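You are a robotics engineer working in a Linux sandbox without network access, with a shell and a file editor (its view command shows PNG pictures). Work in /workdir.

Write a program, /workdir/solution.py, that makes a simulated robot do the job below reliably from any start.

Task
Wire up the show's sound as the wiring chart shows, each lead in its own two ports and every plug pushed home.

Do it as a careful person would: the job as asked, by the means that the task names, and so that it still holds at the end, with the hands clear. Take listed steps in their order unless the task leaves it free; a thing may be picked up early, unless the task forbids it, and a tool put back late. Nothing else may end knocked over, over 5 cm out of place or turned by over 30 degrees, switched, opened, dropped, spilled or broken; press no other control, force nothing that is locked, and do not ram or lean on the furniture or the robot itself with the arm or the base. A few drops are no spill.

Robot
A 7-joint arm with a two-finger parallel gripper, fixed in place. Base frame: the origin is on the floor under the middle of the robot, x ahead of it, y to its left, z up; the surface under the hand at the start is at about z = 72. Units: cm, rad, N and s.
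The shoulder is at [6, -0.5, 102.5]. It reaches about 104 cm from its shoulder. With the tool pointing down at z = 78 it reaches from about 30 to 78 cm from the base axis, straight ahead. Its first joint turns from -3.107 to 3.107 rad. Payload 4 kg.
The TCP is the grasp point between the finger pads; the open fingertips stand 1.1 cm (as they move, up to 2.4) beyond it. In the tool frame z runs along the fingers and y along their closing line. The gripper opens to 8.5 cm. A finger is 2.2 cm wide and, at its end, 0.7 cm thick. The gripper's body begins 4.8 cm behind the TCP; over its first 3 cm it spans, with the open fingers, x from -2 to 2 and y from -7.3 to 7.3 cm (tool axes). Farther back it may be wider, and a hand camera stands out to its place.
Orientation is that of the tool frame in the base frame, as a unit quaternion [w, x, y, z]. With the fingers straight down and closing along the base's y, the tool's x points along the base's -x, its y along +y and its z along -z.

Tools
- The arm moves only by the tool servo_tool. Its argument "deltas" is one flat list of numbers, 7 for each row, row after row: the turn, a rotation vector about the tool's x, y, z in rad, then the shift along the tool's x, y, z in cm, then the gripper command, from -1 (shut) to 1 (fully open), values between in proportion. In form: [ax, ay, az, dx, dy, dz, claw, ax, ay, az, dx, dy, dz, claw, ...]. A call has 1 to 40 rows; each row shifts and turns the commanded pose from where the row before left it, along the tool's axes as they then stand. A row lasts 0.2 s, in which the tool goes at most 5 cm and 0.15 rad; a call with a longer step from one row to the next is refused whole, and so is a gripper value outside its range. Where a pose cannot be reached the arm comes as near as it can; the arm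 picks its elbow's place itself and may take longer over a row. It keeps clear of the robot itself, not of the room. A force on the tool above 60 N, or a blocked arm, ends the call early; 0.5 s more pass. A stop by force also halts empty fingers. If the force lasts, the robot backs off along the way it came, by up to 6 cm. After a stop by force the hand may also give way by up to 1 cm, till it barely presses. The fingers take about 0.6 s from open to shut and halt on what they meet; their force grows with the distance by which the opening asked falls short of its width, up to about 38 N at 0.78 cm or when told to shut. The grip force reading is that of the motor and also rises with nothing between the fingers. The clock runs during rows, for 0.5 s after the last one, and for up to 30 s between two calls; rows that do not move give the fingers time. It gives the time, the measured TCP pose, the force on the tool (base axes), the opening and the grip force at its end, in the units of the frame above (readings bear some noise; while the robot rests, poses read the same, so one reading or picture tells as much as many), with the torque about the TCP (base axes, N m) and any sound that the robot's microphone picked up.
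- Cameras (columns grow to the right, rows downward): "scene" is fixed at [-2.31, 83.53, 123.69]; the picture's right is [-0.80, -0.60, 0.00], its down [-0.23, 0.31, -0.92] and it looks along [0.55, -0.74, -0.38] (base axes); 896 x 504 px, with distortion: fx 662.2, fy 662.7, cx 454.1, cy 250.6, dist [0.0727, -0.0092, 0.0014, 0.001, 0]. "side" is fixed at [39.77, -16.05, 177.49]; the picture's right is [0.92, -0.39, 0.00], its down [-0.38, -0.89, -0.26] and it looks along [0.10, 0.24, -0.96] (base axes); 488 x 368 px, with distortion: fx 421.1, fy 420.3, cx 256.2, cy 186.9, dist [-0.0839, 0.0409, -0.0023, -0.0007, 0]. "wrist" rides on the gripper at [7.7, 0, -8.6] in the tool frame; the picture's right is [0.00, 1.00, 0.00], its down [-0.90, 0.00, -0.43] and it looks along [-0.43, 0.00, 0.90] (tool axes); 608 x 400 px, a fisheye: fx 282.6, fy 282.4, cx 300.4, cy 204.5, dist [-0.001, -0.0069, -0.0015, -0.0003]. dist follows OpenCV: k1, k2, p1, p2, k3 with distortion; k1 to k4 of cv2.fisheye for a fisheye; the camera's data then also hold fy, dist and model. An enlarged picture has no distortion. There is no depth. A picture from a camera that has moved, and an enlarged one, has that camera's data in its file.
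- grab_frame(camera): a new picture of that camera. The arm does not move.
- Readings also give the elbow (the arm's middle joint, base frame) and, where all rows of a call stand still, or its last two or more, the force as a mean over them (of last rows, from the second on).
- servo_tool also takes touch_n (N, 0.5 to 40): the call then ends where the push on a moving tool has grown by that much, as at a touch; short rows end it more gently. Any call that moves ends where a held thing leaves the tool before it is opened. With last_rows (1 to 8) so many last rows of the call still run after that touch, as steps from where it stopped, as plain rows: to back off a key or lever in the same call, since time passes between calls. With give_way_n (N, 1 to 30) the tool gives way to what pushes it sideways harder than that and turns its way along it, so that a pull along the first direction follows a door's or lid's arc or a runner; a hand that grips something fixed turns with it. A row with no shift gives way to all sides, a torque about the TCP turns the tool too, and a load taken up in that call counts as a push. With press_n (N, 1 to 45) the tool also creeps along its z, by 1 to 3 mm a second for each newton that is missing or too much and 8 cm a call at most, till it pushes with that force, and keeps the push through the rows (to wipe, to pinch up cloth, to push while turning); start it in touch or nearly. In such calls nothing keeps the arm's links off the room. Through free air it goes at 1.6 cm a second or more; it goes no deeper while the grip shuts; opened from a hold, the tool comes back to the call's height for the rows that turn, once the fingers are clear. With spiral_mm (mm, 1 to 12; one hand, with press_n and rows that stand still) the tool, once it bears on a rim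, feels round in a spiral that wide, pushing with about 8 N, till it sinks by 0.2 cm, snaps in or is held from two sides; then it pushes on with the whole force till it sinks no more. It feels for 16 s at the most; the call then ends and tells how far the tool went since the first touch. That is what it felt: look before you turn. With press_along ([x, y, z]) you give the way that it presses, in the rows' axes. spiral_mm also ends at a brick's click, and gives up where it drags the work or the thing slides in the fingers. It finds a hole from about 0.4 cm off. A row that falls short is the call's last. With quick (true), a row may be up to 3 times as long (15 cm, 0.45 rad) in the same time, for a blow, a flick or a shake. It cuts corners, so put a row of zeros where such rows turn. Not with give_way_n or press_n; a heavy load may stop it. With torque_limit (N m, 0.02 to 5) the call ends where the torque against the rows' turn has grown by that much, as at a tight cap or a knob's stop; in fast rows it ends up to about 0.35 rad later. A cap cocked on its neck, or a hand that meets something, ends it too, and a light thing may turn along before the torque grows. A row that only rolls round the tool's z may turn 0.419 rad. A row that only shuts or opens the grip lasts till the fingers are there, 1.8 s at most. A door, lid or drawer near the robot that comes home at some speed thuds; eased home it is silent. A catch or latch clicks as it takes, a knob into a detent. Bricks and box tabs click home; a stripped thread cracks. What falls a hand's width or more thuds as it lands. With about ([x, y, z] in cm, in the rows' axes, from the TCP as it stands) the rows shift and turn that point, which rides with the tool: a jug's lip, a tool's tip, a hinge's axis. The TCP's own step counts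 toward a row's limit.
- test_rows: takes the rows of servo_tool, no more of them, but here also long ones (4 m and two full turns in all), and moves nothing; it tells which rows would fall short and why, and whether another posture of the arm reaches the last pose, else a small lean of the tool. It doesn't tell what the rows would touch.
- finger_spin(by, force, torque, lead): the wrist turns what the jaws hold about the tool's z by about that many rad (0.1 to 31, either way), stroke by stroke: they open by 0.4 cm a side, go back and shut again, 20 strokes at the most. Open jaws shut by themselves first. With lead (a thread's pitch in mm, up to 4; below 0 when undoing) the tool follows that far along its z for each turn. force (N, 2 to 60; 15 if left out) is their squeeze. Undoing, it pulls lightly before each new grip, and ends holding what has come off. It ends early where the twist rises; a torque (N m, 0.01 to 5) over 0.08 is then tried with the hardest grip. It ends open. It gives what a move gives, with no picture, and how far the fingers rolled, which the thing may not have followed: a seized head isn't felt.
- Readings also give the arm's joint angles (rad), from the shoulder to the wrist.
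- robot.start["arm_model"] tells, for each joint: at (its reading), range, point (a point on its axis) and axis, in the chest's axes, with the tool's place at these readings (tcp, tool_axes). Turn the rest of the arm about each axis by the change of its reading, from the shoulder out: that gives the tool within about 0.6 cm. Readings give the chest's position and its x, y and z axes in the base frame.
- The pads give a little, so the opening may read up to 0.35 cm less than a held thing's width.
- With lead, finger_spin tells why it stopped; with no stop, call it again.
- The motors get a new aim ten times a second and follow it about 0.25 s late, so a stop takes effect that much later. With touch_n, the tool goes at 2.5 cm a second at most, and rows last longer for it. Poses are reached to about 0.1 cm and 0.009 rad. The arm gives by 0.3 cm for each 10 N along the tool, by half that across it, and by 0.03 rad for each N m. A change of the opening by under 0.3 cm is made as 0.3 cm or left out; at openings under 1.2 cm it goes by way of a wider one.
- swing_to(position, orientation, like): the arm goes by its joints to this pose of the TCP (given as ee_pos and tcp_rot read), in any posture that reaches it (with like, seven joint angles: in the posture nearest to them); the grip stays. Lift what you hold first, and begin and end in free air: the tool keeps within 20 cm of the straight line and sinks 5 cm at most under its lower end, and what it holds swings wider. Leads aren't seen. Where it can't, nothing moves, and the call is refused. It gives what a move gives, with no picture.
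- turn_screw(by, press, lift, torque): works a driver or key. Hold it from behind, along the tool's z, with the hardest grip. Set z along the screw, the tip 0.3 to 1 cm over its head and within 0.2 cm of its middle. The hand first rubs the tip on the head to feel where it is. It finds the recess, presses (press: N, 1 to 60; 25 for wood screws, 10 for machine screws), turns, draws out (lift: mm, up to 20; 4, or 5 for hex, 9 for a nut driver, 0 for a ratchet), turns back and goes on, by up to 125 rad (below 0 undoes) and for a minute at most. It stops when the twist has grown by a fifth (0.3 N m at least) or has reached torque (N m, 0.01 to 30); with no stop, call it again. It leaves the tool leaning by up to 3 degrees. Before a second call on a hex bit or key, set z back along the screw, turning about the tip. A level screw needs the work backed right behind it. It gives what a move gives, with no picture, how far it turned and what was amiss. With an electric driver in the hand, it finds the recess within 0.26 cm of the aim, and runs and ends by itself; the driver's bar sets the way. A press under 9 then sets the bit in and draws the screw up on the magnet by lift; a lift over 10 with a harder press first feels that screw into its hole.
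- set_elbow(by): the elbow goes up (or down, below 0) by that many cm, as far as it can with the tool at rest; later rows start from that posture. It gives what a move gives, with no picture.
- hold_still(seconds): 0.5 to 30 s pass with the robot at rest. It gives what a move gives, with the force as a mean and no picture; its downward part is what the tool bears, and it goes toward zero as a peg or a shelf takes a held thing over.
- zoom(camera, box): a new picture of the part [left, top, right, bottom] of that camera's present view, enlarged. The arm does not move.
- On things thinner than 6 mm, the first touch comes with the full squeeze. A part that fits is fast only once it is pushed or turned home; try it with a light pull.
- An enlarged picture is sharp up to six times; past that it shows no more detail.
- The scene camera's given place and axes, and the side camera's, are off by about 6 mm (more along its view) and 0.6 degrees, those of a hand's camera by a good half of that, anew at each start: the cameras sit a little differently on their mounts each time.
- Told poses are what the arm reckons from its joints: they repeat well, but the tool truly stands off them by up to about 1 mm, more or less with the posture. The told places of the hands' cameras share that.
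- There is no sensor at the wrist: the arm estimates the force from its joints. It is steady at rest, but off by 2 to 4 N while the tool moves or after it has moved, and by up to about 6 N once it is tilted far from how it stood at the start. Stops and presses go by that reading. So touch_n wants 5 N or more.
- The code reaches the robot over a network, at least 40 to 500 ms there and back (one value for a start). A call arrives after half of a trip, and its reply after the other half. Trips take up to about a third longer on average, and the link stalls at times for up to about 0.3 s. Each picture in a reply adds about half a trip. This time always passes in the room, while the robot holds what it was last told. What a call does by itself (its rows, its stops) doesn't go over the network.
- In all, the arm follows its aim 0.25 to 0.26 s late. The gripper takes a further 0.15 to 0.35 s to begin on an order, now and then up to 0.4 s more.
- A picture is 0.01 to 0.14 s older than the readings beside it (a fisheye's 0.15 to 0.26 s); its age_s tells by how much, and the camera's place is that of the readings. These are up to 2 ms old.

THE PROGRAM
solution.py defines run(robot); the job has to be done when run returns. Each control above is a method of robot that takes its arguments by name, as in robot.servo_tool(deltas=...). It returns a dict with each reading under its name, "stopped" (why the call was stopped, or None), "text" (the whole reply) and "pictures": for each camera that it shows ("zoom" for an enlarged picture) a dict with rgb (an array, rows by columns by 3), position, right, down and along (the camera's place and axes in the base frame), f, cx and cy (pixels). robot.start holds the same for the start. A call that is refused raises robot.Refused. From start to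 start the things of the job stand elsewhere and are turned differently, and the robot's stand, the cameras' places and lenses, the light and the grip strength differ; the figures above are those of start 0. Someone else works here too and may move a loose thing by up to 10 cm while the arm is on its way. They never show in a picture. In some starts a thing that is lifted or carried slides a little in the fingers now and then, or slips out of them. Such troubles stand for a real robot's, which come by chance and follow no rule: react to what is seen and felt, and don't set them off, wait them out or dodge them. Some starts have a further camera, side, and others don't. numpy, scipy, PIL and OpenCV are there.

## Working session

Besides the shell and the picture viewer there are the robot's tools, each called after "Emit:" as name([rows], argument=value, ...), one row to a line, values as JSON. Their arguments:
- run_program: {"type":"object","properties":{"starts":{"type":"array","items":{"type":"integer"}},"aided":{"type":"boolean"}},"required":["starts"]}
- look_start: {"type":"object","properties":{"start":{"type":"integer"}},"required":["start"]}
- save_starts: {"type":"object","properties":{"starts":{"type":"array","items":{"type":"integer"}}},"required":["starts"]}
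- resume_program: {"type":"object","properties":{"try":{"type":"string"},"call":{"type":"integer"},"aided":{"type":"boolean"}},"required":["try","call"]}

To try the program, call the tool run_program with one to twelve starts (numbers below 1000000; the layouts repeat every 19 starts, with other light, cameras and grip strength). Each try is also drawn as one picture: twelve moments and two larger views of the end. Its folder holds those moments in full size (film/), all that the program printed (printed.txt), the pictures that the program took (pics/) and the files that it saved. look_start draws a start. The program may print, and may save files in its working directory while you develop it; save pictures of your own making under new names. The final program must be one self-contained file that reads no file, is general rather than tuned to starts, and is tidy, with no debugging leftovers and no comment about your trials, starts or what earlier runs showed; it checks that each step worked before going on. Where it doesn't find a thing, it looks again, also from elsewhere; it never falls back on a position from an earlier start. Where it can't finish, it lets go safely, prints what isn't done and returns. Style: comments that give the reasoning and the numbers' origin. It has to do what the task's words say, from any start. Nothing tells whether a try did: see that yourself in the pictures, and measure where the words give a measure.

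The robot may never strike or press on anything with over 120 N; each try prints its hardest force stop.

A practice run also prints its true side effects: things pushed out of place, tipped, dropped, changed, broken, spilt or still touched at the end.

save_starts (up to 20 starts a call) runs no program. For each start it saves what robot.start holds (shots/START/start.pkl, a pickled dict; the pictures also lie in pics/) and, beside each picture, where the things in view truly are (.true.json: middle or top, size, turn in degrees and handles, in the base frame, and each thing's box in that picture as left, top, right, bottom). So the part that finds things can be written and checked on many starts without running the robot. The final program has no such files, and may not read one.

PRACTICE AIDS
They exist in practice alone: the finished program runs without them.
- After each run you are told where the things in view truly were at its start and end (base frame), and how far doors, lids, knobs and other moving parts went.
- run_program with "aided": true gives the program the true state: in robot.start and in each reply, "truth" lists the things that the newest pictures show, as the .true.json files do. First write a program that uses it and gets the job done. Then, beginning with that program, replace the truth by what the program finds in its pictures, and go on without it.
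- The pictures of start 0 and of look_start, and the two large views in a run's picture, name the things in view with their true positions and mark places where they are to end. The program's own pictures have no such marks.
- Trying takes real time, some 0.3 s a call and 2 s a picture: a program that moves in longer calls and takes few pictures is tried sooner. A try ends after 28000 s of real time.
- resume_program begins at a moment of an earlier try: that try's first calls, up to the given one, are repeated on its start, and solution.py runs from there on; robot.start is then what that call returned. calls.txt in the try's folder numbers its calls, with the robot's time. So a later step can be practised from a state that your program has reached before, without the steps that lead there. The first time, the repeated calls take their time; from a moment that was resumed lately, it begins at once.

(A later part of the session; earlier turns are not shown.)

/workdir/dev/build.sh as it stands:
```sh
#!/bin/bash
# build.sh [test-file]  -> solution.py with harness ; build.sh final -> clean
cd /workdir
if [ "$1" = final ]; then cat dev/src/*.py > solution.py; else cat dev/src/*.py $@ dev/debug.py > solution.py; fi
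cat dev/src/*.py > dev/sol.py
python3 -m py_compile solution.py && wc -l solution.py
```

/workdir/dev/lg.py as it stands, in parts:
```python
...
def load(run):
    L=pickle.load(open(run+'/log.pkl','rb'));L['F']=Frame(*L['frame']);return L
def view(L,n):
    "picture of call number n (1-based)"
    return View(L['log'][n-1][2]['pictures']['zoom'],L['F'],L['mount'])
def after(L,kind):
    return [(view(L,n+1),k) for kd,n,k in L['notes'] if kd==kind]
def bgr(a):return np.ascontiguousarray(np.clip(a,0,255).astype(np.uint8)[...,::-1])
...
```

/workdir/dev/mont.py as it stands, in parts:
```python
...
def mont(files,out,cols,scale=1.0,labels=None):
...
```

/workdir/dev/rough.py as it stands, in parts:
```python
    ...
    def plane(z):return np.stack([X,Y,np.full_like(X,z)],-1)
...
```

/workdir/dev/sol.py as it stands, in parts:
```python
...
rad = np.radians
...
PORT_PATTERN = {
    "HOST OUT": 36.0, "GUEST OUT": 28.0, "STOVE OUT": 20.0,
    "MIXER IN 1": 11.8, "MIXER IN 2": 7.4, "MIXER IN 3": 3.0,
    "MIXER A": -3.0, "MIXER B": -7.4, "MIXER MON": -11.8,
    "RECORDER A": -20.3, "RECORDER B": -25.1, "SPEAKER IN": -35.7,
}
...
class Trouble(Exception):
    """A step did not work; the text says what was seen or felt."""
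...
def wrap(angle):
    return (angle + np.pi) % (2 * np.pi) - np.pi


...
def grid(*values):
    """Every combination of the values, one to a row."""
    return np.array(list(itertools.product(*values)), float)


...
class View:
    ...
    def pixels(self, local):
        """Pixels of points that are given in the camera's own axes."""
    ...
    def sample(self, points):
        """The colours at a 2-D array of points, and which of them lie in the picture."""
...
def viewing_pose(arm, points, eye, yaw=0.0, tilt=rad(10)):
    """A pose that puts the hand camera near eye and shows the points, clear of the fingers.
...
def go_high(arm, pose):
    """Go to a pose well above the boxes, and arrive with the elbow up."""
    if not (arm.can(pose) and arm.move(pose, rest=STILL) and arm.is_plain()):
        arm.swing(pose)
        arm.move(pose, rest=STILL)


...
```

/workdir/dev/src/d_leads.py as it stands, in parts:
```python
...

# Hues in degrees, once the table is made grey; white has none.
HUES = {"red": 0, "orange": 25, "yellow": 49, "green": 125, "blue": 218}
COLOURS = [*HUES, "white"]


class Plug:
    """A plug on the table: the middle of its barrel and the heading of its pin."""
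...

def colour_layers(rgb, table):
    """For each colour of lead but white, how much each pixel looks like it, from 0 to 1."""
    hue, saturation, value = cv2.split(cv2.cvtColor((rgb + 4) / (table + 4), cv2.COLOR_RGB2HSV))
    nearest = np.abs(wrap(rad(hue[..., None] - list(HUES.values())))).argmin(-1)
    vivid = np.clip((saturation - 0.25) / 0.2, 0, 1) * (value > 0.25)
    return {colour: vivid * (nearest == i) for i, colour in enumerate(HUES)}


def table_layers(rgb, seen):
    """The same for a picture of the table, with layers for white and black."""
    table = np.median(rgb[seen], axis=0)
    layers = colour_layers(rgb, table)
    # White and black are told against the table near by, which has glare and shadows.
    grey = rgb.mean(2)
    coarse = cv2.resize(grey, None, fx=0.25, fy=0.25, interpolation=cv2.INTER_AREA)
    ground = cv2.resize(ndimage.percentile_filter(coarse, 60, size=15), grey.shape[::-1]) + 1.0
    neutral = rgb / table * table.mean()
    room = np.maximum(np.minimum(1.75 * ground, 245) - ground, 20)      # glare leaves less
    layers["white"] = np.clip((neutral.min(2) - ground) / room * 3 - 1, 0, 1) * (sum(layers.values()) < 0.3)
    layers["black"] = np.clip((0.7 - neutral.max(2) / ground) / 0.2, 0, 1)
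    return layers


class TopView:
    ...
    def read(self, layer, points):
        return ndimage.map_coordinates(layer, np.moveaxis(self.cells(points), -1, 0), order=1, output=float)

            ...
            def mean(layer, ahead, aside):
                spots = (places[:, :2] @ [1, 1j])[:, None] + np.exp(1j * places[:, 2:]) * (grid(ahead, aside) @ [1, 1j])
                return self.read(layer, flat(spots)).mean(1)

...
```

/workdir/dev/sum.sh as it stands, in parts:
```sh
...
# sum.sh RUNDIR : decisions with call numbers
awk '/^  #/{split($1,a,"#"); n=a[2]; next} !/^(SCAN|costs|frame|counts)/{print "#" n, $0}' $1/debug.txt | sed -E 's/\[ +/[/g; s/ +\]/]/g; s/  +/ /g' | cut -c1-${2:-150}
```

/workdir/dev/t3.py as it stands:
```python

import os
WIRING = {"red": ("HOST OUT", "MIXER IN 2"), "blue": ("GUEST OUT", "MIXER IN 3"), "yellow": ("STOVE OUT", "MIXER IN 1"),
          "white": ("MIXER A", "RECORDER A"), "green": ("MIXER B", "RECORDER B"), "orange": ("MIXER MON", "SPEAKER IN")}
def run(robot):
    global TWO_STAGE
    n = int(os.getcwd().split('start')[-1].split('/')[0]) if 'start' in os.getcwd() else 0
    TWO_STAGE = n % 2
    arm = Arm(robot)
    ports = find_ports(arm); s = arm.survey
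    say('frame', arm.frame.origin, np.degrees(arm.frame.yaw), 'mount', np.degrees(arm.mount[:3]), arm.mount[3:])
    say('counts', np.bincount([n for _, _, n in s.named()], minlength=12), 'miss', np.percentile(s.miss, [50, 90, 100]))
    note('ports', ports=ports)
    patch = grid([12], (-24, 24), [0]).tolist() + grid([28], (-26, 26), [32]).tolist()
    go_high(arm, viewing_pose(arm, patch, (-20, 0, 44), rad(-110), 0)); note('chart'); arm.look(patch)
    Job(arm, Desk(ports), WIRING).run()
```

```bash
cd /workdir; for s in 1 9 11; do echo == $s; grep -E "press_n|^GRASP" runs/014_start$s/debug.txt | sed -E 's/q=\[[^]]*\]//; s/  +/ /g; s/servo t=[0-9/]*//; s/the tool went since the first touch/went/; s/; the commanded pose is now the measured one//; s/stopped in row [0-9]*://; s/.press_n.: //; s/, .spiral_mm.: 3/ S/; s/it sank and bears again, or is held from two sides/SANK/; s/^(GRASP [a-z]+ [A-Z 0-9]+).*\] \[ ?-?[0-9.]+ +([0-9.]+) +(-?[0-9.]+) *\] .*/\1 t\2 r\3/' | cut -c1-150 | head -36; done
```

```text
== 1
GRASP green RECORDER B  t14. r-9.
 #56  [ -2.89 -25.33 3.96] [ 0. 13. -0.] F[-5. -1. 1.] o=1.44 {12 S} went: [0.73, 0.01, -0.04] |  SANK
GRASP green RECORDER B  t14. r0.
 #83  [ -3.09 -25.24 3.31] [-1. 12. -0.] F[-6. -1. -0.] o=1.41 {12 S} went: [1.77, 0.03, -0.13] |  SANK
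GRASP green RECORDER B  t14. r0.
 #113  [ -3.19 -25.3 3.29] [ 0. 11. -0.] F[-6. 0. -2.] o=1.41 {12 S} went: [1.61, -0.01, -0.06] |  SANK
GRASP green RECORDER B  t14. r-9.
 #191  [ -3.07 -25.26 3.54] [-0. 12. -1.] F[-7. -1. -1.] o=1.41 {12 S} went: [1.79, -0.04, -0.37] |  SANK
GRASP yellow STOVE OUT  t14. r0.
 #222  [-2.38 19.93 3.58] [-1. 12. 8.] F[-8. 0. -2.] o=1.20 {12 S} went: [0.62, 0.11, -0.2] |  SANK
 #223  [-2. 19.97 3.34] [-1. 9. 7.] F[-26. -11. 7.] o=1.20 {32} 
GRASP yellow MIXER IN 1  t14. r9.
 #278  [-2.16 11.68 3.86] [-1. 11. -3.] F[-7. -1. 0.] o=1.20 {12 S} went: [0.37, 0.15, -0.11] |  SANK
 #279  [-1.61 11.63 3.77] [-1. 9. -4.] F[-27. -11. 7.] o=1.17 {32} heard: snap
GRASP orange SPEAKER IN  t14. r0.
 #309  [ -2.16 -35.9 3.65] [ 0. 12. -2.] F[-8. -0. -2.] o=1.41 {12 S} went: [0.71, 0.03, 0.01] |  SANK
 #310  [ -1.59 -35.92 3.55] [ 0. 10. -2.] F[-27. 1. 10.] o=1.41 {32} heard: snap
GRASP orange MIXER MON  t14. r0.
 #346  [ -2.28 -12.03 3.67] [ 0. 12. 0.] F[-7. 0. -1.] o=1.44 {12 S} went: [0.72, -0.03, 0.08] |  SANK
 #347  [ -1.71 -12.01 3.68] [ 1. 10. -1.] F[-27. -3. 7.] o=1.44 {32} heard: snap
GRASP blue GUEST OUT  t14. r0.
 #379  [-1.99 27.91 3.83] [ 0. 14. 25.] F[-7. 1. -0.] o=1.17 {12 S} went: [0.48, -0.03, 0.02] | heard: snap |  SANK
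GRASP blue MIXER IN 3  t14. r0.
 #408  [-2.41 2.86 3.65] [-1. 12. -0.] F[-8. -1. 1.] o=1.17 {12 S} went: [0.57, 0.06, -0.07] |  SANK
 #409  [-2.19 2.86 3.52] [-1. 10. -1.] F[-28. -8. 8.] o=1.20 {32} 
GRASP red HOST OUT  t14. r0.
 #462  [-1.97 35.93 3.91] [ 0. 12. 34.] F[-9. 0. 0.] o=1.20 {12 S} went: [0.65, -0.04, 0.08] | heard: snap |  SANK
GRASP red MIXER IN 2  t14. r9.
 #491  [-2.23 7.17 4.04] [ 0. 11. -1.] F[-8. 0. -1.] o=1.20 {12 S} went: [0.68, -0.05, 0.03]
 #492  [-1.69 7.24 3.93] [ 0. 10. -2.] F[-28. -5. 5.] o=1.17 {32} heard: snap
GRASP white RECORDER A  t14. r0.
 #526  [ -2.74 -20.5 3.67] [-0. 12. -0.] F[-6. -1. -0.] o=1.44 {12 S} went: [0.75, 0.03, 0.1] |  SANK
GRASP white MIXER A  t14. r0.
 #559  [-2.83 -3.22 3.7 ] [-0. 13. -0.] F[-6. -1. 0.] o=1.44 {12 S} went: [0.68, 0.03, 0.06] |  SANK
GRASP white MIXER A  t14. r0.
 #588  [-2.96 -3.23 3.69] [ 1. 13. -1.] F[-7. -0. 0.] o=1.44 {12 S} went: [0.71, -0.05, 0.09] |  SANK
== 9
GRASP green RECORDER B  t14. r-9.
 #59  [ -3.15 -25.18 3.9 ] [-0. 12. 0.] F[-7. 0. 1.] o=1.41 {12 S} went: [0.81, 0.0, 0.02] |  SANK
GRASP green RECORDER B  t14. r0.
 #88  [ -2.89 -25.14 3.62] [ 0. 13. 0.] F[-5. 0. 1.] o=1.41 {12 S} went: [0.79, -0.03, 0.08] |  SANK
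GRASP green RECORDER B  t14. r0.
 #120  [ -3.15 -25.17 3.62] [ 0. 13. 0.] F[-6. 1. 1.] o=1.41 {12 S} went: [0.77, -0.01, 0.07] |  SANK
GRASP green RECORDER B  t14. r0.
 #151  [ -2.99 -25.17 3.61] [ 0. 12. 0.] F[-5. 2. -1.] o=1.44 {12 S} went: [0.79, -0.01, 0.1] |  SANK
GRASP green RECORDER B  t14. r0.
 #182  [ -2.88 -25.16 3.67] [ 0. 13. 0.] F[-4. 1. -0.] o=1.41 {12 S} went: [0.78, 0.0, 0.09] |  SANK
GRASP green RECORDER B  t14. r0.
 #214  [ -3.05 -25.16 3.59] [ 0. 12. -0.] F[-5. 1. -0.] o=1.44 {12 S} went: [0.79, -0.01, 0.08] |  SANK
GRASP yellow STOVE OUT  t10. r6.
 #242  [-2.33 19.99 3.79] [-0. 8. -1.] F[-9. -0. 0.] o=1.16 {12 S} went: [0.69, 0.03, -0.11]
 #243  [-1.16 19.96 3.64] [ 0. 6. -1.] F[-27. -7. 6.] o=1.20 {32} heard: snap
GRASP yellow MIXER IN 1  t14. r9.
 #296  [-2.49 11.81 3.82] [-1. 9. -1.] F[-7. -0. 2.] o=1.20 {12 S} went: [0.61, -0.01, 0.0] |  SANK
 #297  [-1.19 11.76 3.4 ] [-0. 6. -1.] F[-24. -5. 6.] o=1.20 {32} 
GRASP red HOST OUT  t14. r0.
 #328  [-2.62 36.11 3.67] [-1. 12. 20.] F[-6. -1. 1.] o=1.20 {12 S} went: [0.9, -0.17, 0.01] |  SANK
 #329  [-1.22 36.27 3.08] [-0. 8. 19.] F[-23. -6. 4.] o=1.16 {32} 
GRASP red MIXER IN 2  t14. r0.
 #365  [-2.54 7.34 3.89] [-0. 12. -1.] F[-7. 0. 1.] o=1.20 {12 S} went: [0.52, 0.02, 0.09] |  SANK
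 #366  [-1.2 7.37 3.57] [ 0. 9. -1.] F[-25. -4. 6.] o=1.20 {32} heard: snap
GRASP orange SPEAKER IN  t14. r0.
 #397  [ -3.14 -35.75 3.52] [-0. 13. 0.] F[-5. 0. 1.] o=1.44 {12 S} went: [0.73, 0.01, 0.0] |  SANK
GRASP orange MIXER MON  t14. r0.
 #427  [ -3.06 -11.77 3.71] [-0. 14. 1.] F[-8. 1. 0.] o=1.44 {12 S} went: [0.84, 0.02, 0.05]
GRASP orange SPEAKER IN  t14. r0.
 #457  [ -3.06 -35.77 3.6 ] [ 0. 13. -0.] F[-5. -0. 2.] o=1.41 {12 S} went: [0.74, 0.01, 0.06] |  SANK
GRASP orange MIXER MON  t14. r0.
 #487  [ -3.16 -11.84 3.67] [ 0. 13. 1.] F[-5. 1. 2.] o=1.41 {12 S} went: [0.74, -0.01, 0.07] |  SANK
GRASP orange SPEAKER IN  t14. r0.
 #514  [ -3.06 -35.73 3.28] [-0. 9. -0.] F[-8. 0. 2.] o=1.41 {12 S} went: [2.05, 0.13, -0.2] |  SANK
GRASP orange MIXER MON  t14. r0.
 #543  [ -3.28 -11.87 3.73] [ 1. 13. 1.] F[-5. 2. 1.] o=1.41 {12 S} went: [0.6, -0.05, 0.05] |  SANK
== 11
GRASP green RECORDER B  t10. r-12.
 #60  [ -2.99 -25.28 4.08] [0. 8. 0.] F[-6. 1. 0.] o=1.39 {12 S} went: [0.56, 0.55, -0.07] |  SANK
GRASP yellow STOVE OUT  t14. r9.
 #89  [-2.4 19.8 4.17] [-0. 11. -0.] F[-7. 2. 1.] o=1.16 {12 S} went: [0.35, 0.39, 0.1] |  SANK
 #90  [-2.24 19.77 3.83] [ 0. 8. -1.] F[-28. 1. 7.] o=1.16 {32} 
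GRASP green MIXER B  t14. r0.
 #285  [-3.17 -7.63 3.75] [-0. 13. 0.] F[-8. 0. 1.] o=1.45 {12 S} went: [0.43, 0.41, -0.02] | stops so far: 1, the hardest at 65 N |  SANK
GRASP green MIXER B  t14. r0.
 #317  [-4.11 -7.64 4.03] [ 0. 13. 0.] F[-8. 1. -0.] o=1.39 {12 S} went: [0.47, 0.37, 0.53] | stops so far: 1, the hardest at 65 N |  SANK
GRASP green RECORDER B  t14. r0.
 #351  [ -4.15 -25.28 3.99] [-0. 14. -0.] F[-7. 1. 0.] o=1.39 {12 S} went: [0.42, 0.38, 0.33] | stops so far: 1, the hardest at 65 N |  SANK
GRASP red HOST OUT  t14. r6.
 #384  [-2.18 35.71 3.73] [-0. 12. -2.] F[-7. 1. 0.] o=1.16 {12 S} went: [0.21, 0.25, -0.21] | stops so far: 1, the hardest at 65 N |  SANK
 #385  [-2.08 35.73 3.68] [ 0. 10. -3.] F[-28. -3. 11.] o=1.16 {32} stops so far: 1, the hardest at 65 N
GRASP red MIXER IN 2  t14. r-9.
 #418  [-1.81 7.19 4.04] [-0. 11. -1.] F[-8. 2. 1.] o=1.16 {12 S} went: [0.4, 0.42, 0.05] | heard: snap | stops so far: 1, the hardest at 65 N |  SANK
GRASP blue GUEST OUT  t14. r0.
 #447  [-2.33 27.75 3.55] [ 0. 13. -1.] F[-9. 1. -0.] o=1.19 {12 S} went: [0.37, 0.36, -0.16] | stops so far: 1, the hardest at 65 N |  SANK
 #448  [-2.23 27.78 3.49] [ 0. 9. -1.] F[-26. -0. 12.] o=1.19 {32} stops so far: 1, the hardest at 65 N
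GRASP blue MIXER IN 3  t14. r6.
 #483  [-1.89 2.75 3.96] [ 1. 12. 1.] F[-8. 1. 0.] o=1.16 {12 S} went: [0.44, 0.27, 0.06] | stops so far: 1, the hardest at 65 N |  SANK
 #484  [-1.69 2.77 3.75] [0. 9. 1.] F[-27. 1. 9.] o=1.16 {32} heard: snap | stops so far: 1, the hardest at 65 N
GRASP orange SPEAKER IN  t14. r0.
 #537  [ -2.99 -35.93 3.58] [ 0. 10. -0.] F[-7. 1. -2.] o=1.39 {12 S} went: [0.73, 0.69, 0.27] | stops so far: 1, the hardest at 65 N |  SANK
GRASP orange MIXER MON  t14. r0.
 #569  [ -3.06 -12. 3.69] [-0. 13. -0.] F[-7. 1. 1.] o=1.45 {12 S} went: [0.44, 0.53, 0.06] | stops so far: 1, the hardest at 65 N |  SANK
GRASP orange MIXER MON  t14. r0.
 #601  [ -3.09 -12.02 3.63] [-0. 13. 0.] F[-6. 2. 0.] o=1.45 {12 S} went: [0.5, 0.52, -0.02] | stops so far: 1, the hardest at 65 N |  SANK
GRASP orange SPEAKER IN  t14. r-9.
 #628  [ -3.01 -35.95 3.95] [ 0. 12. 1.] F[-7. 3. 1.] o=1.39 {12 S} went: [0.54, 0.51, 0.04] | stops so far: 1, the hardest at 65 N |  SANK
GRASP orange MIXER MON  t14. r0.
 #661  [ -3.02 -11.97 3.71] [-0. 14. 0.] F[-6. 1. 0.] o=1.45 {12 S} went: [0.48, 0.5, 0.04] | stops so far: 1, the hardest at 65 N |  SANK
GRASP white RECORDER A  t14. r0.
 #690  [ -2.92 -20.49 3.64] [-0. 13. -0.] F[-7. -0. 0.] o=1.45 {12 S} went: [0.51, 0.54, 0.05] | stops so far: 1, the hardest at 65 N |  SANK
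GRASP white MIXER A  t14. r0.
 #725  [-1.97 -3.24 3.67] [-0. 11. -2.] F[-9. 1. -1.] o=1.45 {12 S} went: [0.77, 0.86, 0.03] | heard: snap | stops so far: 1, the hardest at 65 N |  S
```

```bash
cd /workdir; python3 - <<'E'
import sys;sys.path.insert(0,'dev')
from off1 import *
ims=[]
for s in (0,1,2,3,9,11):
    L=load('runs/014_start%d'%s)
    v,k=after(L,'chart')[0];print(v.rgb.shape,v.position.round(1),v.f.round())
    ims.append(bgr(v.rgb))
mont(ims,'dev/m1.png',3,1.0)
E
```

```text
(608, 608, 3) [-24.   -5.9  51.1] [458. 458.]
(608, 608, 3) [-24.1  -6.1  51.1] [435. 435.]
(608, 608, 3) [-24.  -14.1  47. ] [426. 426.]
(608, 608, 3) [-23.7   0.   47.1] [435. 435.]
(608, 608, 3) [-24.  -14.1  47. ] [428. 428.]
(608, 608, 3) [-20.1  -0.2  51.1] [439. 439.]
```

View /workdir/dev/m1.png

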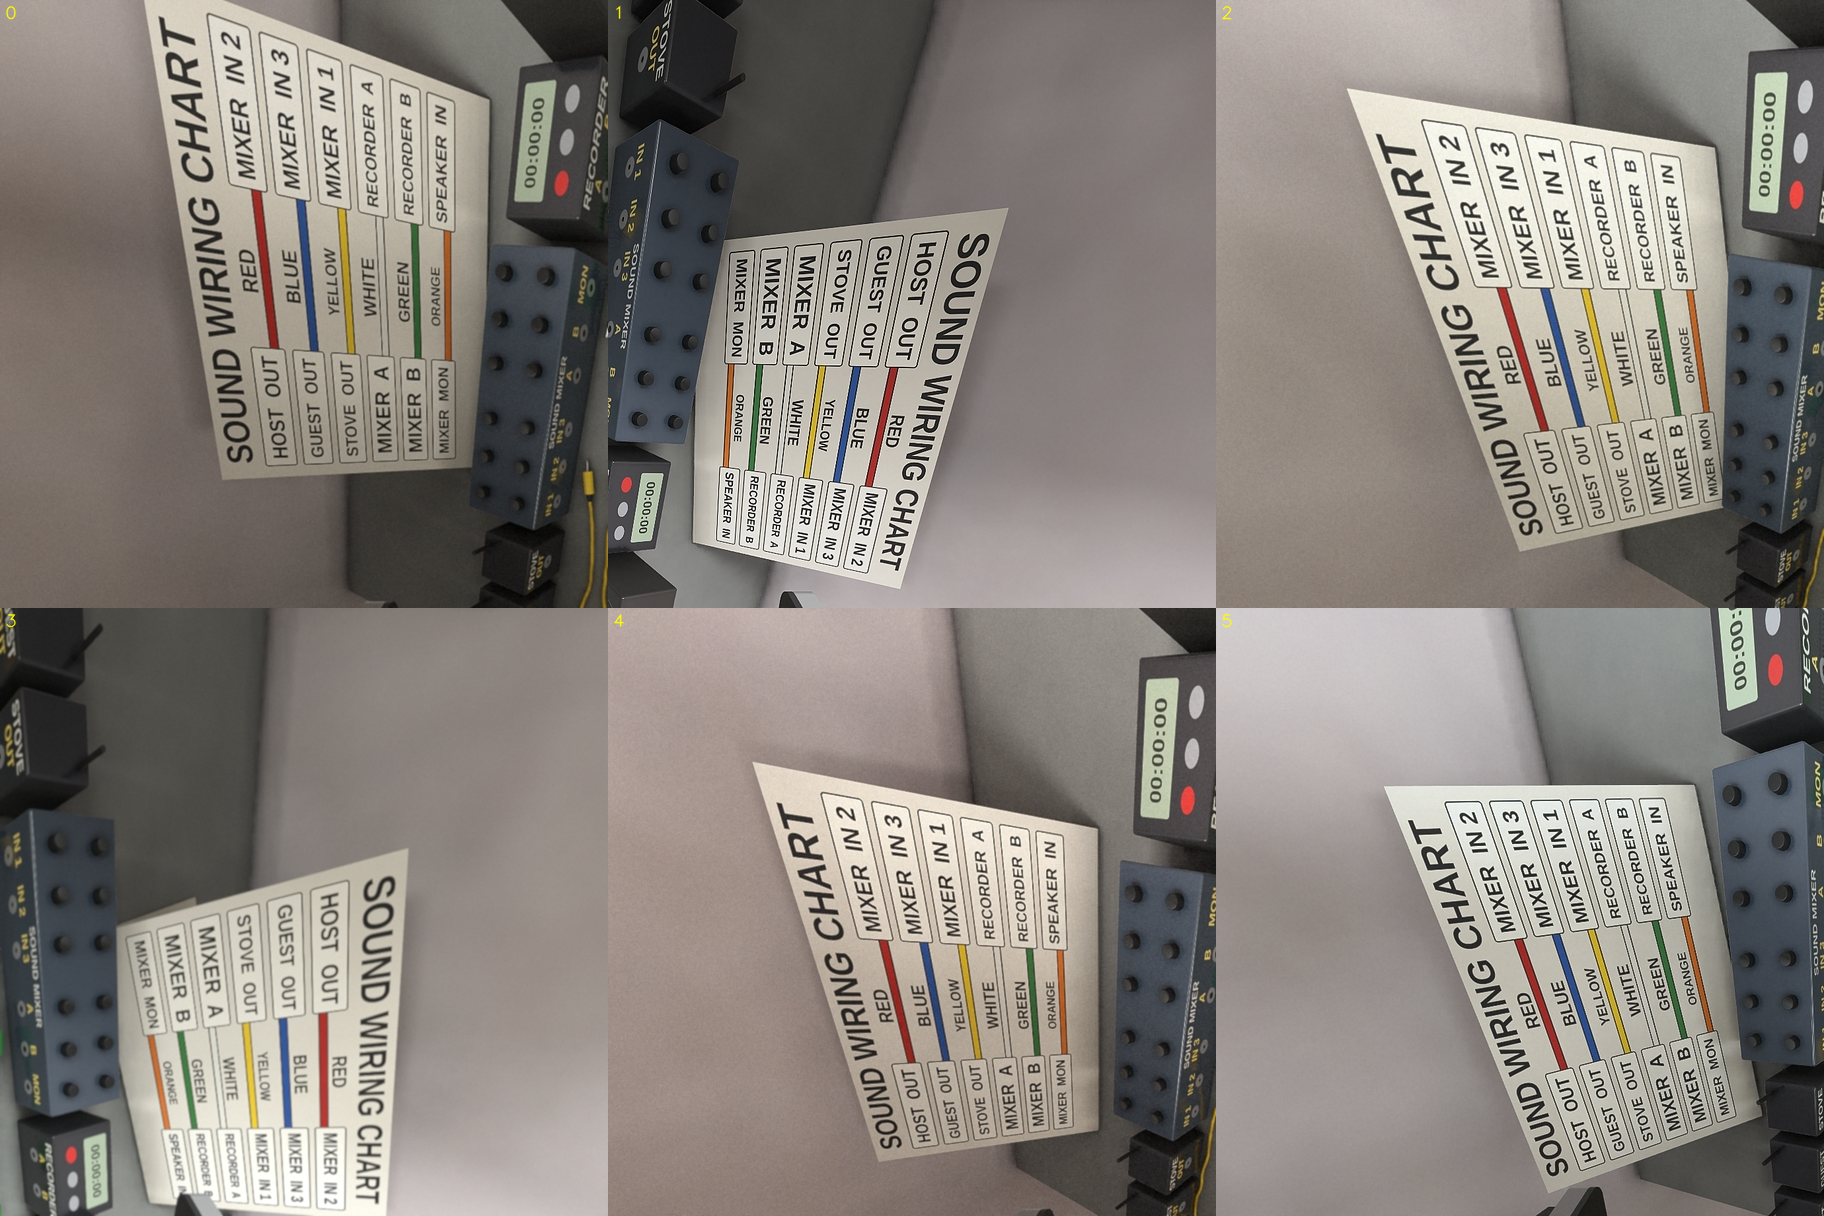

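```bash
cd /workdir; cat > dev/src/c_chart.py <<'E'

# -------------------------------------------------------------------- reading the chart

# Hues in degrees, once the ground is made grey; white has none.
HUES = {"red": 0, "orange": 25, "yellow": 49, "green": 125, "blue": 218}
COLOURS = [*HUES, "white"]


def colour_layers(rgb, ground):
    """For each colour of lead but white, how much each pixel looks like it, from 0 to 1."""
    hue, saturation, value = cv2.split(cv2.cvtColor((rgb + 4) / (ground + 4), cv2.COLOR_RGB2HSV))
    nearest = np.abs(wrap(rad(hue[..., None] - list(HUES.values())))).argmin(-1)
    vivid = np.clip((saturation - 0.25) / 0.2, 0, 1) * (value > 0.25)
    return {colour: vivid * (nearest == i) for i, colour in enumerate(HUES)}


def on_board(px):
    """Points on a plane that leans behind the mixer about as the chart does, 1 mm a pixel.

    As long as the camera stands still, it doesn't matter that the chart is off this plane.
    """
    z = 40 - px[..., 1] / 10
    return np.stack([13 + 0.3 * z, 35 - px[..., 0] / 10, z], -1)


def find_rows(view):
    """The colours of the chart's rows from the top, and a homography onto the board's pixels.

    Each row is a coloured bar between two labels.  The homography takes (along, row), where
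    the bars run from along = 0 to 1.
    """
    rgb, _ = view.sample(on_board(np.dstack(np.meshgrid(np.arange(700), np.arange(420)))))
    paper = np.median(rgb[150:300, 280:420], axis=(0, 1))
    bars = {}
    for colour, layer in colour_layers(cv2.GaussianBlur(rgb, (0, 0), 1.5), paper).items():
        labels, _ = ndimage.label(layer > 0.7)
        found = []
        for i, box in enumerate(ndimage.find_objects(labels), 1):
            y, x = np.nonzero(labels[box] == i) + np.array([[box[0].start], [box[1].start]])
            length = 12 ** 0.5 * x.std()        # the spread of an evenly filled bar
            if 70 < length < 190 and 5 < len(x) / length < 18:
                line = np.polyfit(x, y, 1)
                ends = x.mean() + np.array([-0.5, 0.5]) * length
                if abs(line[0]) < 0.5 and (y - np.polyval(line, x)).std() < 6:
                    found.append((abs(x.mean() - 350), np.column_stack([ends, np.polyval(line, ends)])))
        if not found:
            raise Trouble(f"no {colour} bar was seen on the chart")
        bars[colour] = min(found, key=lambda bar: bar[0])[1]
    order = sorted(bars, key=lambda colour: bars[colour][:, 1].mean())
    ends = np.concatenate([bars[colour] for colour in order])
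    # The white bar doesn't stand out.  Its row is the one that leaves the rows evenly spaced.
    layouts = []
    for white in range(6):
        ideal = grid([row for row in range(6) if row != white], (0, 1))[:, ::-1].copy()
        homography, _ = cv2.findHomography(ideal, ends)
        if homography is not None and np.abs(cv2.perspectiveTransform(ideal[None], homography) - ends).max() < 4:
            layouts.append((order[:white] + ["white"] + order[white:], homography))
    return layouts


def ink_columns(ink):
    """A line of text, cut to its ink and brought to 160 columns of 16 blurred values."""
    y, x = np.nonzero(ink)
    line = cv2.resize(ink[y.min():y.max() + 1, x.min():x.max() + 1].astype(np.float32), (160, 16),
                      interpolation=cv2.INTER_AREA)
    return cv2.GaussianBlur(line, (0, 0), 0.8).T


def read_label(view, points):
    """How unlike each port's name the text on this patch is, from 0 to 1."""
    grey = view.sample(points)[0].mean(2)
    grey /= cv2.morphologyEx(grey, cv2.MORPH_CLOSE, np.ones((21, 21))) + 1
    labels, _ = ndimage.label(grey < (np.percentile(grey, 3) + np.median(grey)) / 2)
    ink = np.zeros(grey.shape, bool)
    for i, (rows, columns) in enumerate(ndimage.find_objects(labels), 1):
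        # Letters are a quarter to two thirds of a row high, unlike the label's frame and the bar.
        if 0.24 < (rows.stop - rows.start) / len(ink) < 0.68 and columns.start > 0 and columns.stop < ink.shape[1]:
            ink |= (labels == i) & ((labels == i).sum(0).max() > 0.2 * len(ink))
    if not ink.any():
        return np.ones(len(PORT_PATTERN))
    text, names = ink_columns(ink), []
    for name in PORT_PATTERN:
        names.append(ink_columns(cv2.putText(np.zeros((80, 500), np.uint8), name, (10, 60),
                                             cv2.FONT_HERSHEY_SIMPLEX, 2, 1, 7)))
    # The chart's letters differ from OpenCV's in width, so the columns are matched elastically.
    unlike = np.abs(text[:, None, None] - np.array(names)).mean(-1)
    total = np.where(np.arange(160) < 2, unlike[0], np.inf)
    for step in unlike[1:]:
        before = np.pad(total, ((0, 0), (2, 0)), constant_values=np.inf)
        total = step + np.minimum(before[:, 1:-1], np.minimum(before[:, 2:], before[:, :-2]) + 0.1)
    return total[:, -2:].min(1) / 160


def read_rows(arm, colours, homography):
    """How unlike each port's name each label is: two labels for each of COLOURS."""
    unlike = []
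    for colour in COLOURS:
        for first in (-1.0, 1.0):       # a label is as long as a bar
            along, row = np.meshgrid(first + np.linspace(0, 1, 360), colours.index(colour) + np.linspace(-0.5, 0.5, 100))
            points = on_board(cv2.perspectiveTransform(np.dstack([along, row]), homography))
            unlike.append(read_label(arm.look(points[::99, ::359].reshape(-1, 3)), points))
    return np.array(unlike)


def read_chart(arm):
    """The two ports of each lead.  A reading counts if it names each port just once."""
    board = np.r_[grid([12], (-26, 26), [0]), grid([24], (-28, 28), [32])]
    for eye in ((-22, 0, 48), (-20, -14, 52), (-20, 14, 52), (-12, 0, 56), (-28, 0, 44)):
        go_high(arm, viewing_pose(arm, board, eye, rad(-110), 0))
        try:
            layouts = find_rows(arm.look(board))
        except Trouble:
            continue
        for layout in layouts:
            names = [list(PORT_PATTERN)[i] for i in read_rows(arm, *layout).argmin(1)]
            if len(set(names)) == len(names):
                return dict(zip(COLOURS, zip(names[::2], names[1::2])))
    raise Trouble("the wiring chart could not be read")
E
python3 - <<'E'
import re
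p='/workdir/dev/src/d_leads.py';s=open(p).read()
s=s.replace('''# Hues in degrees, once the table is made grey; white has none.
HUES = {"red": 0, "orange": 25, "yellow": 49, "green": 125, "blue": 218}
COLOURS = [*HUES, "white"]


''','')
a=s.index('def colour_layers');b=s.index('def table_layers')
s=s[:a]+s[b:]
s=s.replace('"""The same for a picture of the table, with layers for white and black."""','"""The colour layers of a picture of the table, with layers for white and black."""')
open(p,'w').write(s)
E
dev/build.sh dev/t3.py
cat > dev/ch1.py <<'E'
from off1 import *
class A:
    def look(s,p):
        s.pats.append(p);return s.v
ims=[]
for s in (0,1,2,3,9,11):
    L=load('runs/014_start%d'%s)
    a=A();a.v,k=after(L,'chart')[0];a.pats=[]
    try:lay=find_rows(a.v)
    except Trouble as e:print(s,e);continue
    print(s,[l[0] for l in lay])
    for l in lay:
        u=read_rows(a,*l);srt=np.sort(u,1)
        print([list(PORT_PATTERN)[i] for i in u.argmin(1)]);print(srt[:,0].round(3),(srt[:,1]-srt[:,0]).round(3))
        al,row=np.meshgrid(np.linspace(-1,2,540),np.linspace(-.5,5.5,300))
        ims.append(bgr(a.v.sample(on_board(cv2.perspectiveTransform(np.dstack([al,row]),l[1])))[0]))
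mont(ims,'dev/m1.png',3,1.0)
E
python3 dev/ch1.py
```

```text
1427 solution.py
0 no green bar was seen on the chart
1 no green bar was seen on the chart
2 no green bar was seen on the chart
3 no green bar was seen on the chart
9 no green bar was seen on the chart
11 no green bar was seen on the chartTraceback (most recent call last):
  File "/workdir/dev/ch1.py", line 17, in <module>
    mont(ims,'dev/m1.png',3,1.0)
    ~~~~^^^^^^^^^^^^^^^^^^^^^^^^
  File "/workdir/dev/mont.py", line 9, in mont
    h=max(i.shape[0] for i in ims);w=max(i.shape[1] for i in ims)
ValueError: max() iterable argument is empty
```

View /workdir/dev/m1.png

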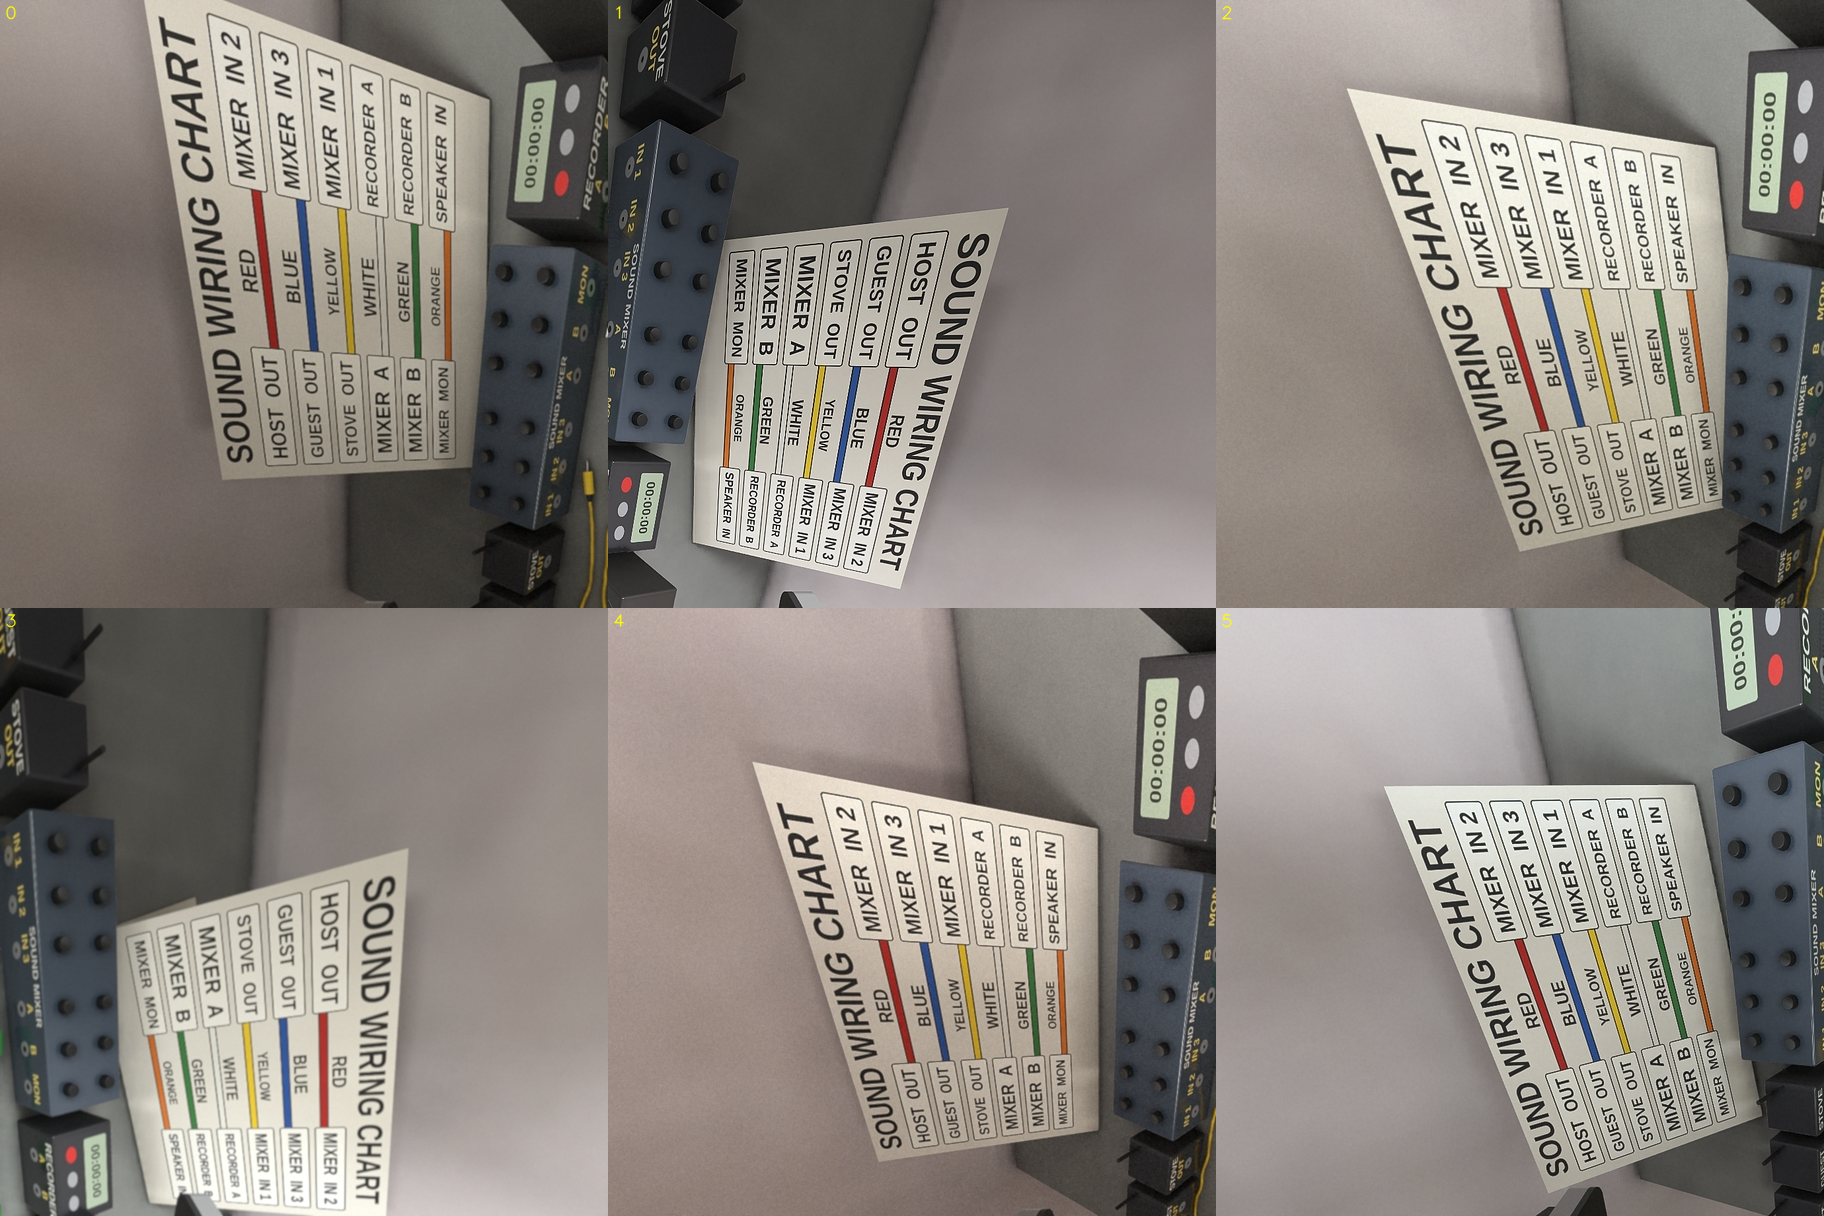

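```bash
cd /workdir; python3 - <<'E'
import sys;sys.path.insert(0,'dev')
from off1 import *
for s in (0,3,11):
    L=load('runs/014_start%d'%s)
    v,k=after(L,'chart')[0]
    rgb,_=v.sample(on_board(np.dstack(np.meshgrid(np.arange(700),np.arange(420)))))
    paper=np.median(rgb[150:300,280:420],axis=(0,1))
    hsv=cv2.cvtColor((cv2.GaussianBlur(rgb,(0,0),1.0)+4)/(paper+4),cv2.COLOR_RGB2HSV)
    col=hsv[:,350];print(paper)
    print([(i,*col[i].round(2).tolist()) for i in range(1,419) if col[i,1]>0.15 and col[i,1]==col[max(i-6,0):i+7,1].max()])
E
```

```text
[162. 154. 140.]
[(376, 218.05999755859375, 0.27000001072883606, 0.46000000834465027), (386, 214.97000122070312, 0.27000001072883606, 0.44999998807907104), (396, 216.22000122070312, 0.27000001072883606, 0.46000000834465027), (406, 216.35000610351562, 0.2800000011920929, 0.4699999988079071)]
[199. 195. 181.]
[(391, 216.8800048828125, 0.27000001072883606, 0.46000000834465027), (399, 217.92999267578125, 0.27000001072883606, 0.46000000834465027), (408, 216.5399932861328, 0.27000001072883606, 0.4699999988079071)]
[187. 183. 172.]
[(144, 0.9200000166893005, 0.699999988079071, 0.8100000023841858), (176, 220.82000732421875, 0.6800000071525574, 0.7900000214576721), (210, 50.290000915527344, 0.7300000190734863, 1.0299999713897705), (279, 130.35000610351562, 0.47999998927116394, 0.5600000023841858), (316, 24.81999969482422, 0.7400000095367432, 0.9200000166893005), (387, 216.52000427246094, 0.2800000011920929, 0.4699999988079071), (399, 216.1300048828125, 0.2800000011920929, 0.47999998927116394), (410, 217.5500030517578, 0.2800000011920929, 0.47999998927116394)]
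```

```bash
cd /workdir; sed -i 's/cv2.GaussianBlur(rgb, (0, 0), 1.5), paper/cv2.GaussianBlur(rgb, (0, 0), 0.8), paper/; s/ndimage.label(layer > 0.7)/ndimage.label(layer > 0.3)/; s/5 < len(x) \/ length < 18/4 < len(x) \/ length < 18/' dev/src/c_chart.py; dev/build.sh dev/t3.py; python3 dev/ch1.py
```

```text
1427 solution.py
0 [['red', 'blue', 'yellow', 'white', 'green', 'orange']]
['HOST OUT', 'MIXER IN 2', 'MIXER IN 1', 'SPEAKER IN', 'HOST OUT', 'MIXER IN 2', 'MIXER B', 'RECORDER B', 'GUEST OUT', 'MIXER IN 3', 'MIXER A', 'RECORDER B']
[0.06  0.093 0.308 0.086 0.275 0.107 0.082 0.083 0.281 0.097 0.085 0.155] [0.083 0.013 0.004 0.157 0.012 0.006 0.057 0.028 0.003 0.005 0.054 0.003]
1 [['red', 'blue', 'yellow', 'white', 'green', 'orange']]
['HOST OUT', 'MIXER IN 2', 'MIXER MON', 'SPEAKER IN', 'STOVE OUT', 'MIXER IN 2', 'MIXER B', 'RECORDER A', 'GUEST OUT', 'MIXER IN 3', 'MIXER A', 'MIXER IN 1']
[0.058 0.087 0.1   0.097 0.104 0.102 0.087 0.288 0.068 0.096 0.085 0.269] [0.086 0.014 0.085 0.154 0.065 0.004 0.054 0.019 0.078 0.004 0.052 0.011]
2 [['red', 'blue', 'yellow', 'white', 'green', 'orange']]
['HOST OUT', 'MIXER IN 2', 'MIXER MON', 'SPEAKER IN', 'STOVE OUT', 'MIXER IN 2', 'MIXER B', 'RECORDER B', 'GUEST OUT', 'MIXER IN 3', 'MIXER A', 'RECORDER A']
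[0.219 0.091 0.091 0.081 0.126 0.103 0.081 0.083 0.123 0.1   0.08  0.162] [0.031 0.016 0.101 0.159 0.06  0.008 0.054 0.028 0.057 0.004 0.053 0.007]
3 [['red', 'blue', 'yellow', 'white', 'green', 'orange']]
['HOST OUT', 'MIXER IN 2', 'MIXER MON', 'SPEAKER IN', 'STOVE OUT', 'MIXER IN 2', 'MIXER B', 'MIXER A', 'GUEST OUT', 'MIXER IN 3', 'MIXER A', 'RECORDER A']
[0.053 0.122 0.096 0.229 0.064 0.148 0.082 0.275 0.064 0.137 0.078 0.199] [0.084 0.013 0.087 0.053 0.085 0.007 0.054 0.004 0.089 0.006 0.057 0.025]
9 [['red', 'blue', 'yellow', 'white', 'green', 'orange']]
['HOST OUT', 'MIXER IN 2', 'MIXER MON', 'SPEAKER IN', 'STOVE OUT', 'MIXER IN 2', 'MIXER B', 'RECORDER B', 'GUEST OUT', 'MIXER IN 3', 'MIXER A', 'RECORDER A']
[0.052 0.089 0.094 0.085 0.073 0.098 0.085 0.099 0.062 0.097 0.079 0.154] [0.087 0.015 0.089 0.161 0.093 0.008 0.055 0.013 0.082 0.002 0.054 0.003]
11 [['red', 'blue', 'yellow', 'white', 'green', 'orange']]
['HOST OUT', 'MIXER IN 2', 'MIXER MON', 'SPEAKER IN', 'HOST OUT', 'MIXER IN 2', 'MIXER B', 'RECORDER B', 'GUEST OUT', 'MIXER IN 3', 'MIXER A', 'RECORDER A']
[0.247 0.089 0.258 0.078 0.278 0.104 0.084 0.091 0.065 0.096 0.08  0.086] [0.028 0.015 0.03  0.161 0.012 0.006 0.056 0.03  0.081 0.005 0.059 0.036]
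```

View /workdir/dev/m1.png

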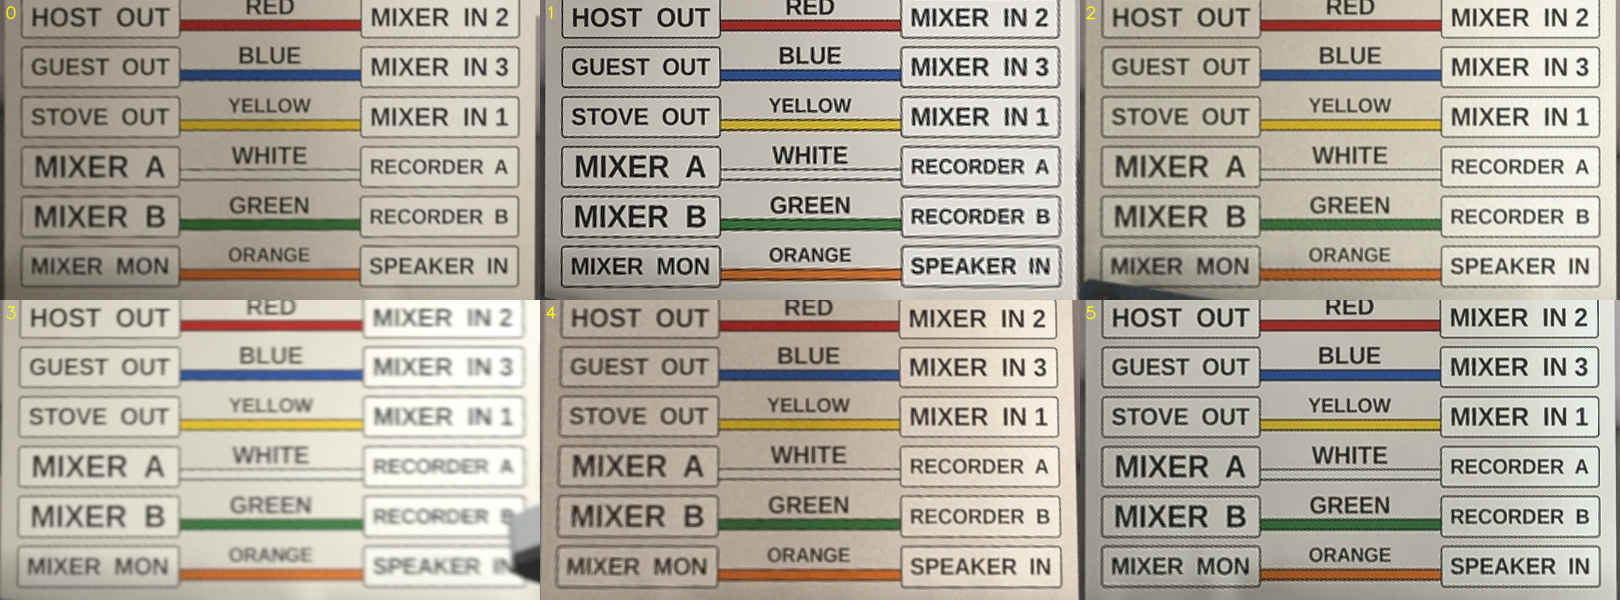

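```bash
cd /workdir; python3 - <<'E'
import cv2,PIL;print(cv2.__version__,PIL.__version__)
from PIL import ImageFont,Image,ImageDraw
import numpy as np
f=ImageFont.load_default(60);print(f)
im=Image.new('L',(900,300));d=ImageDraw.Draw(im);d.text((5,5),'MIXER IN 1 2 3 A B RECORDER',255,f,stroke_width=1)
a=np.array(im);cv2.putText(a,'MIXER IN 1 2 3 A B RECORDER',(5,150),0,1.7,255,6);cv2.putText(a,'MIXER IN 1 2 3 A B RECORDER',(5,250),2,1.7,255,4)
cv2.imwrite('dev/m2.png',a)
E
```

```text
4.12.0 12.3.0
<PIL.ImageFont.FreeTypeFont object at 0x7f727458d160>
```

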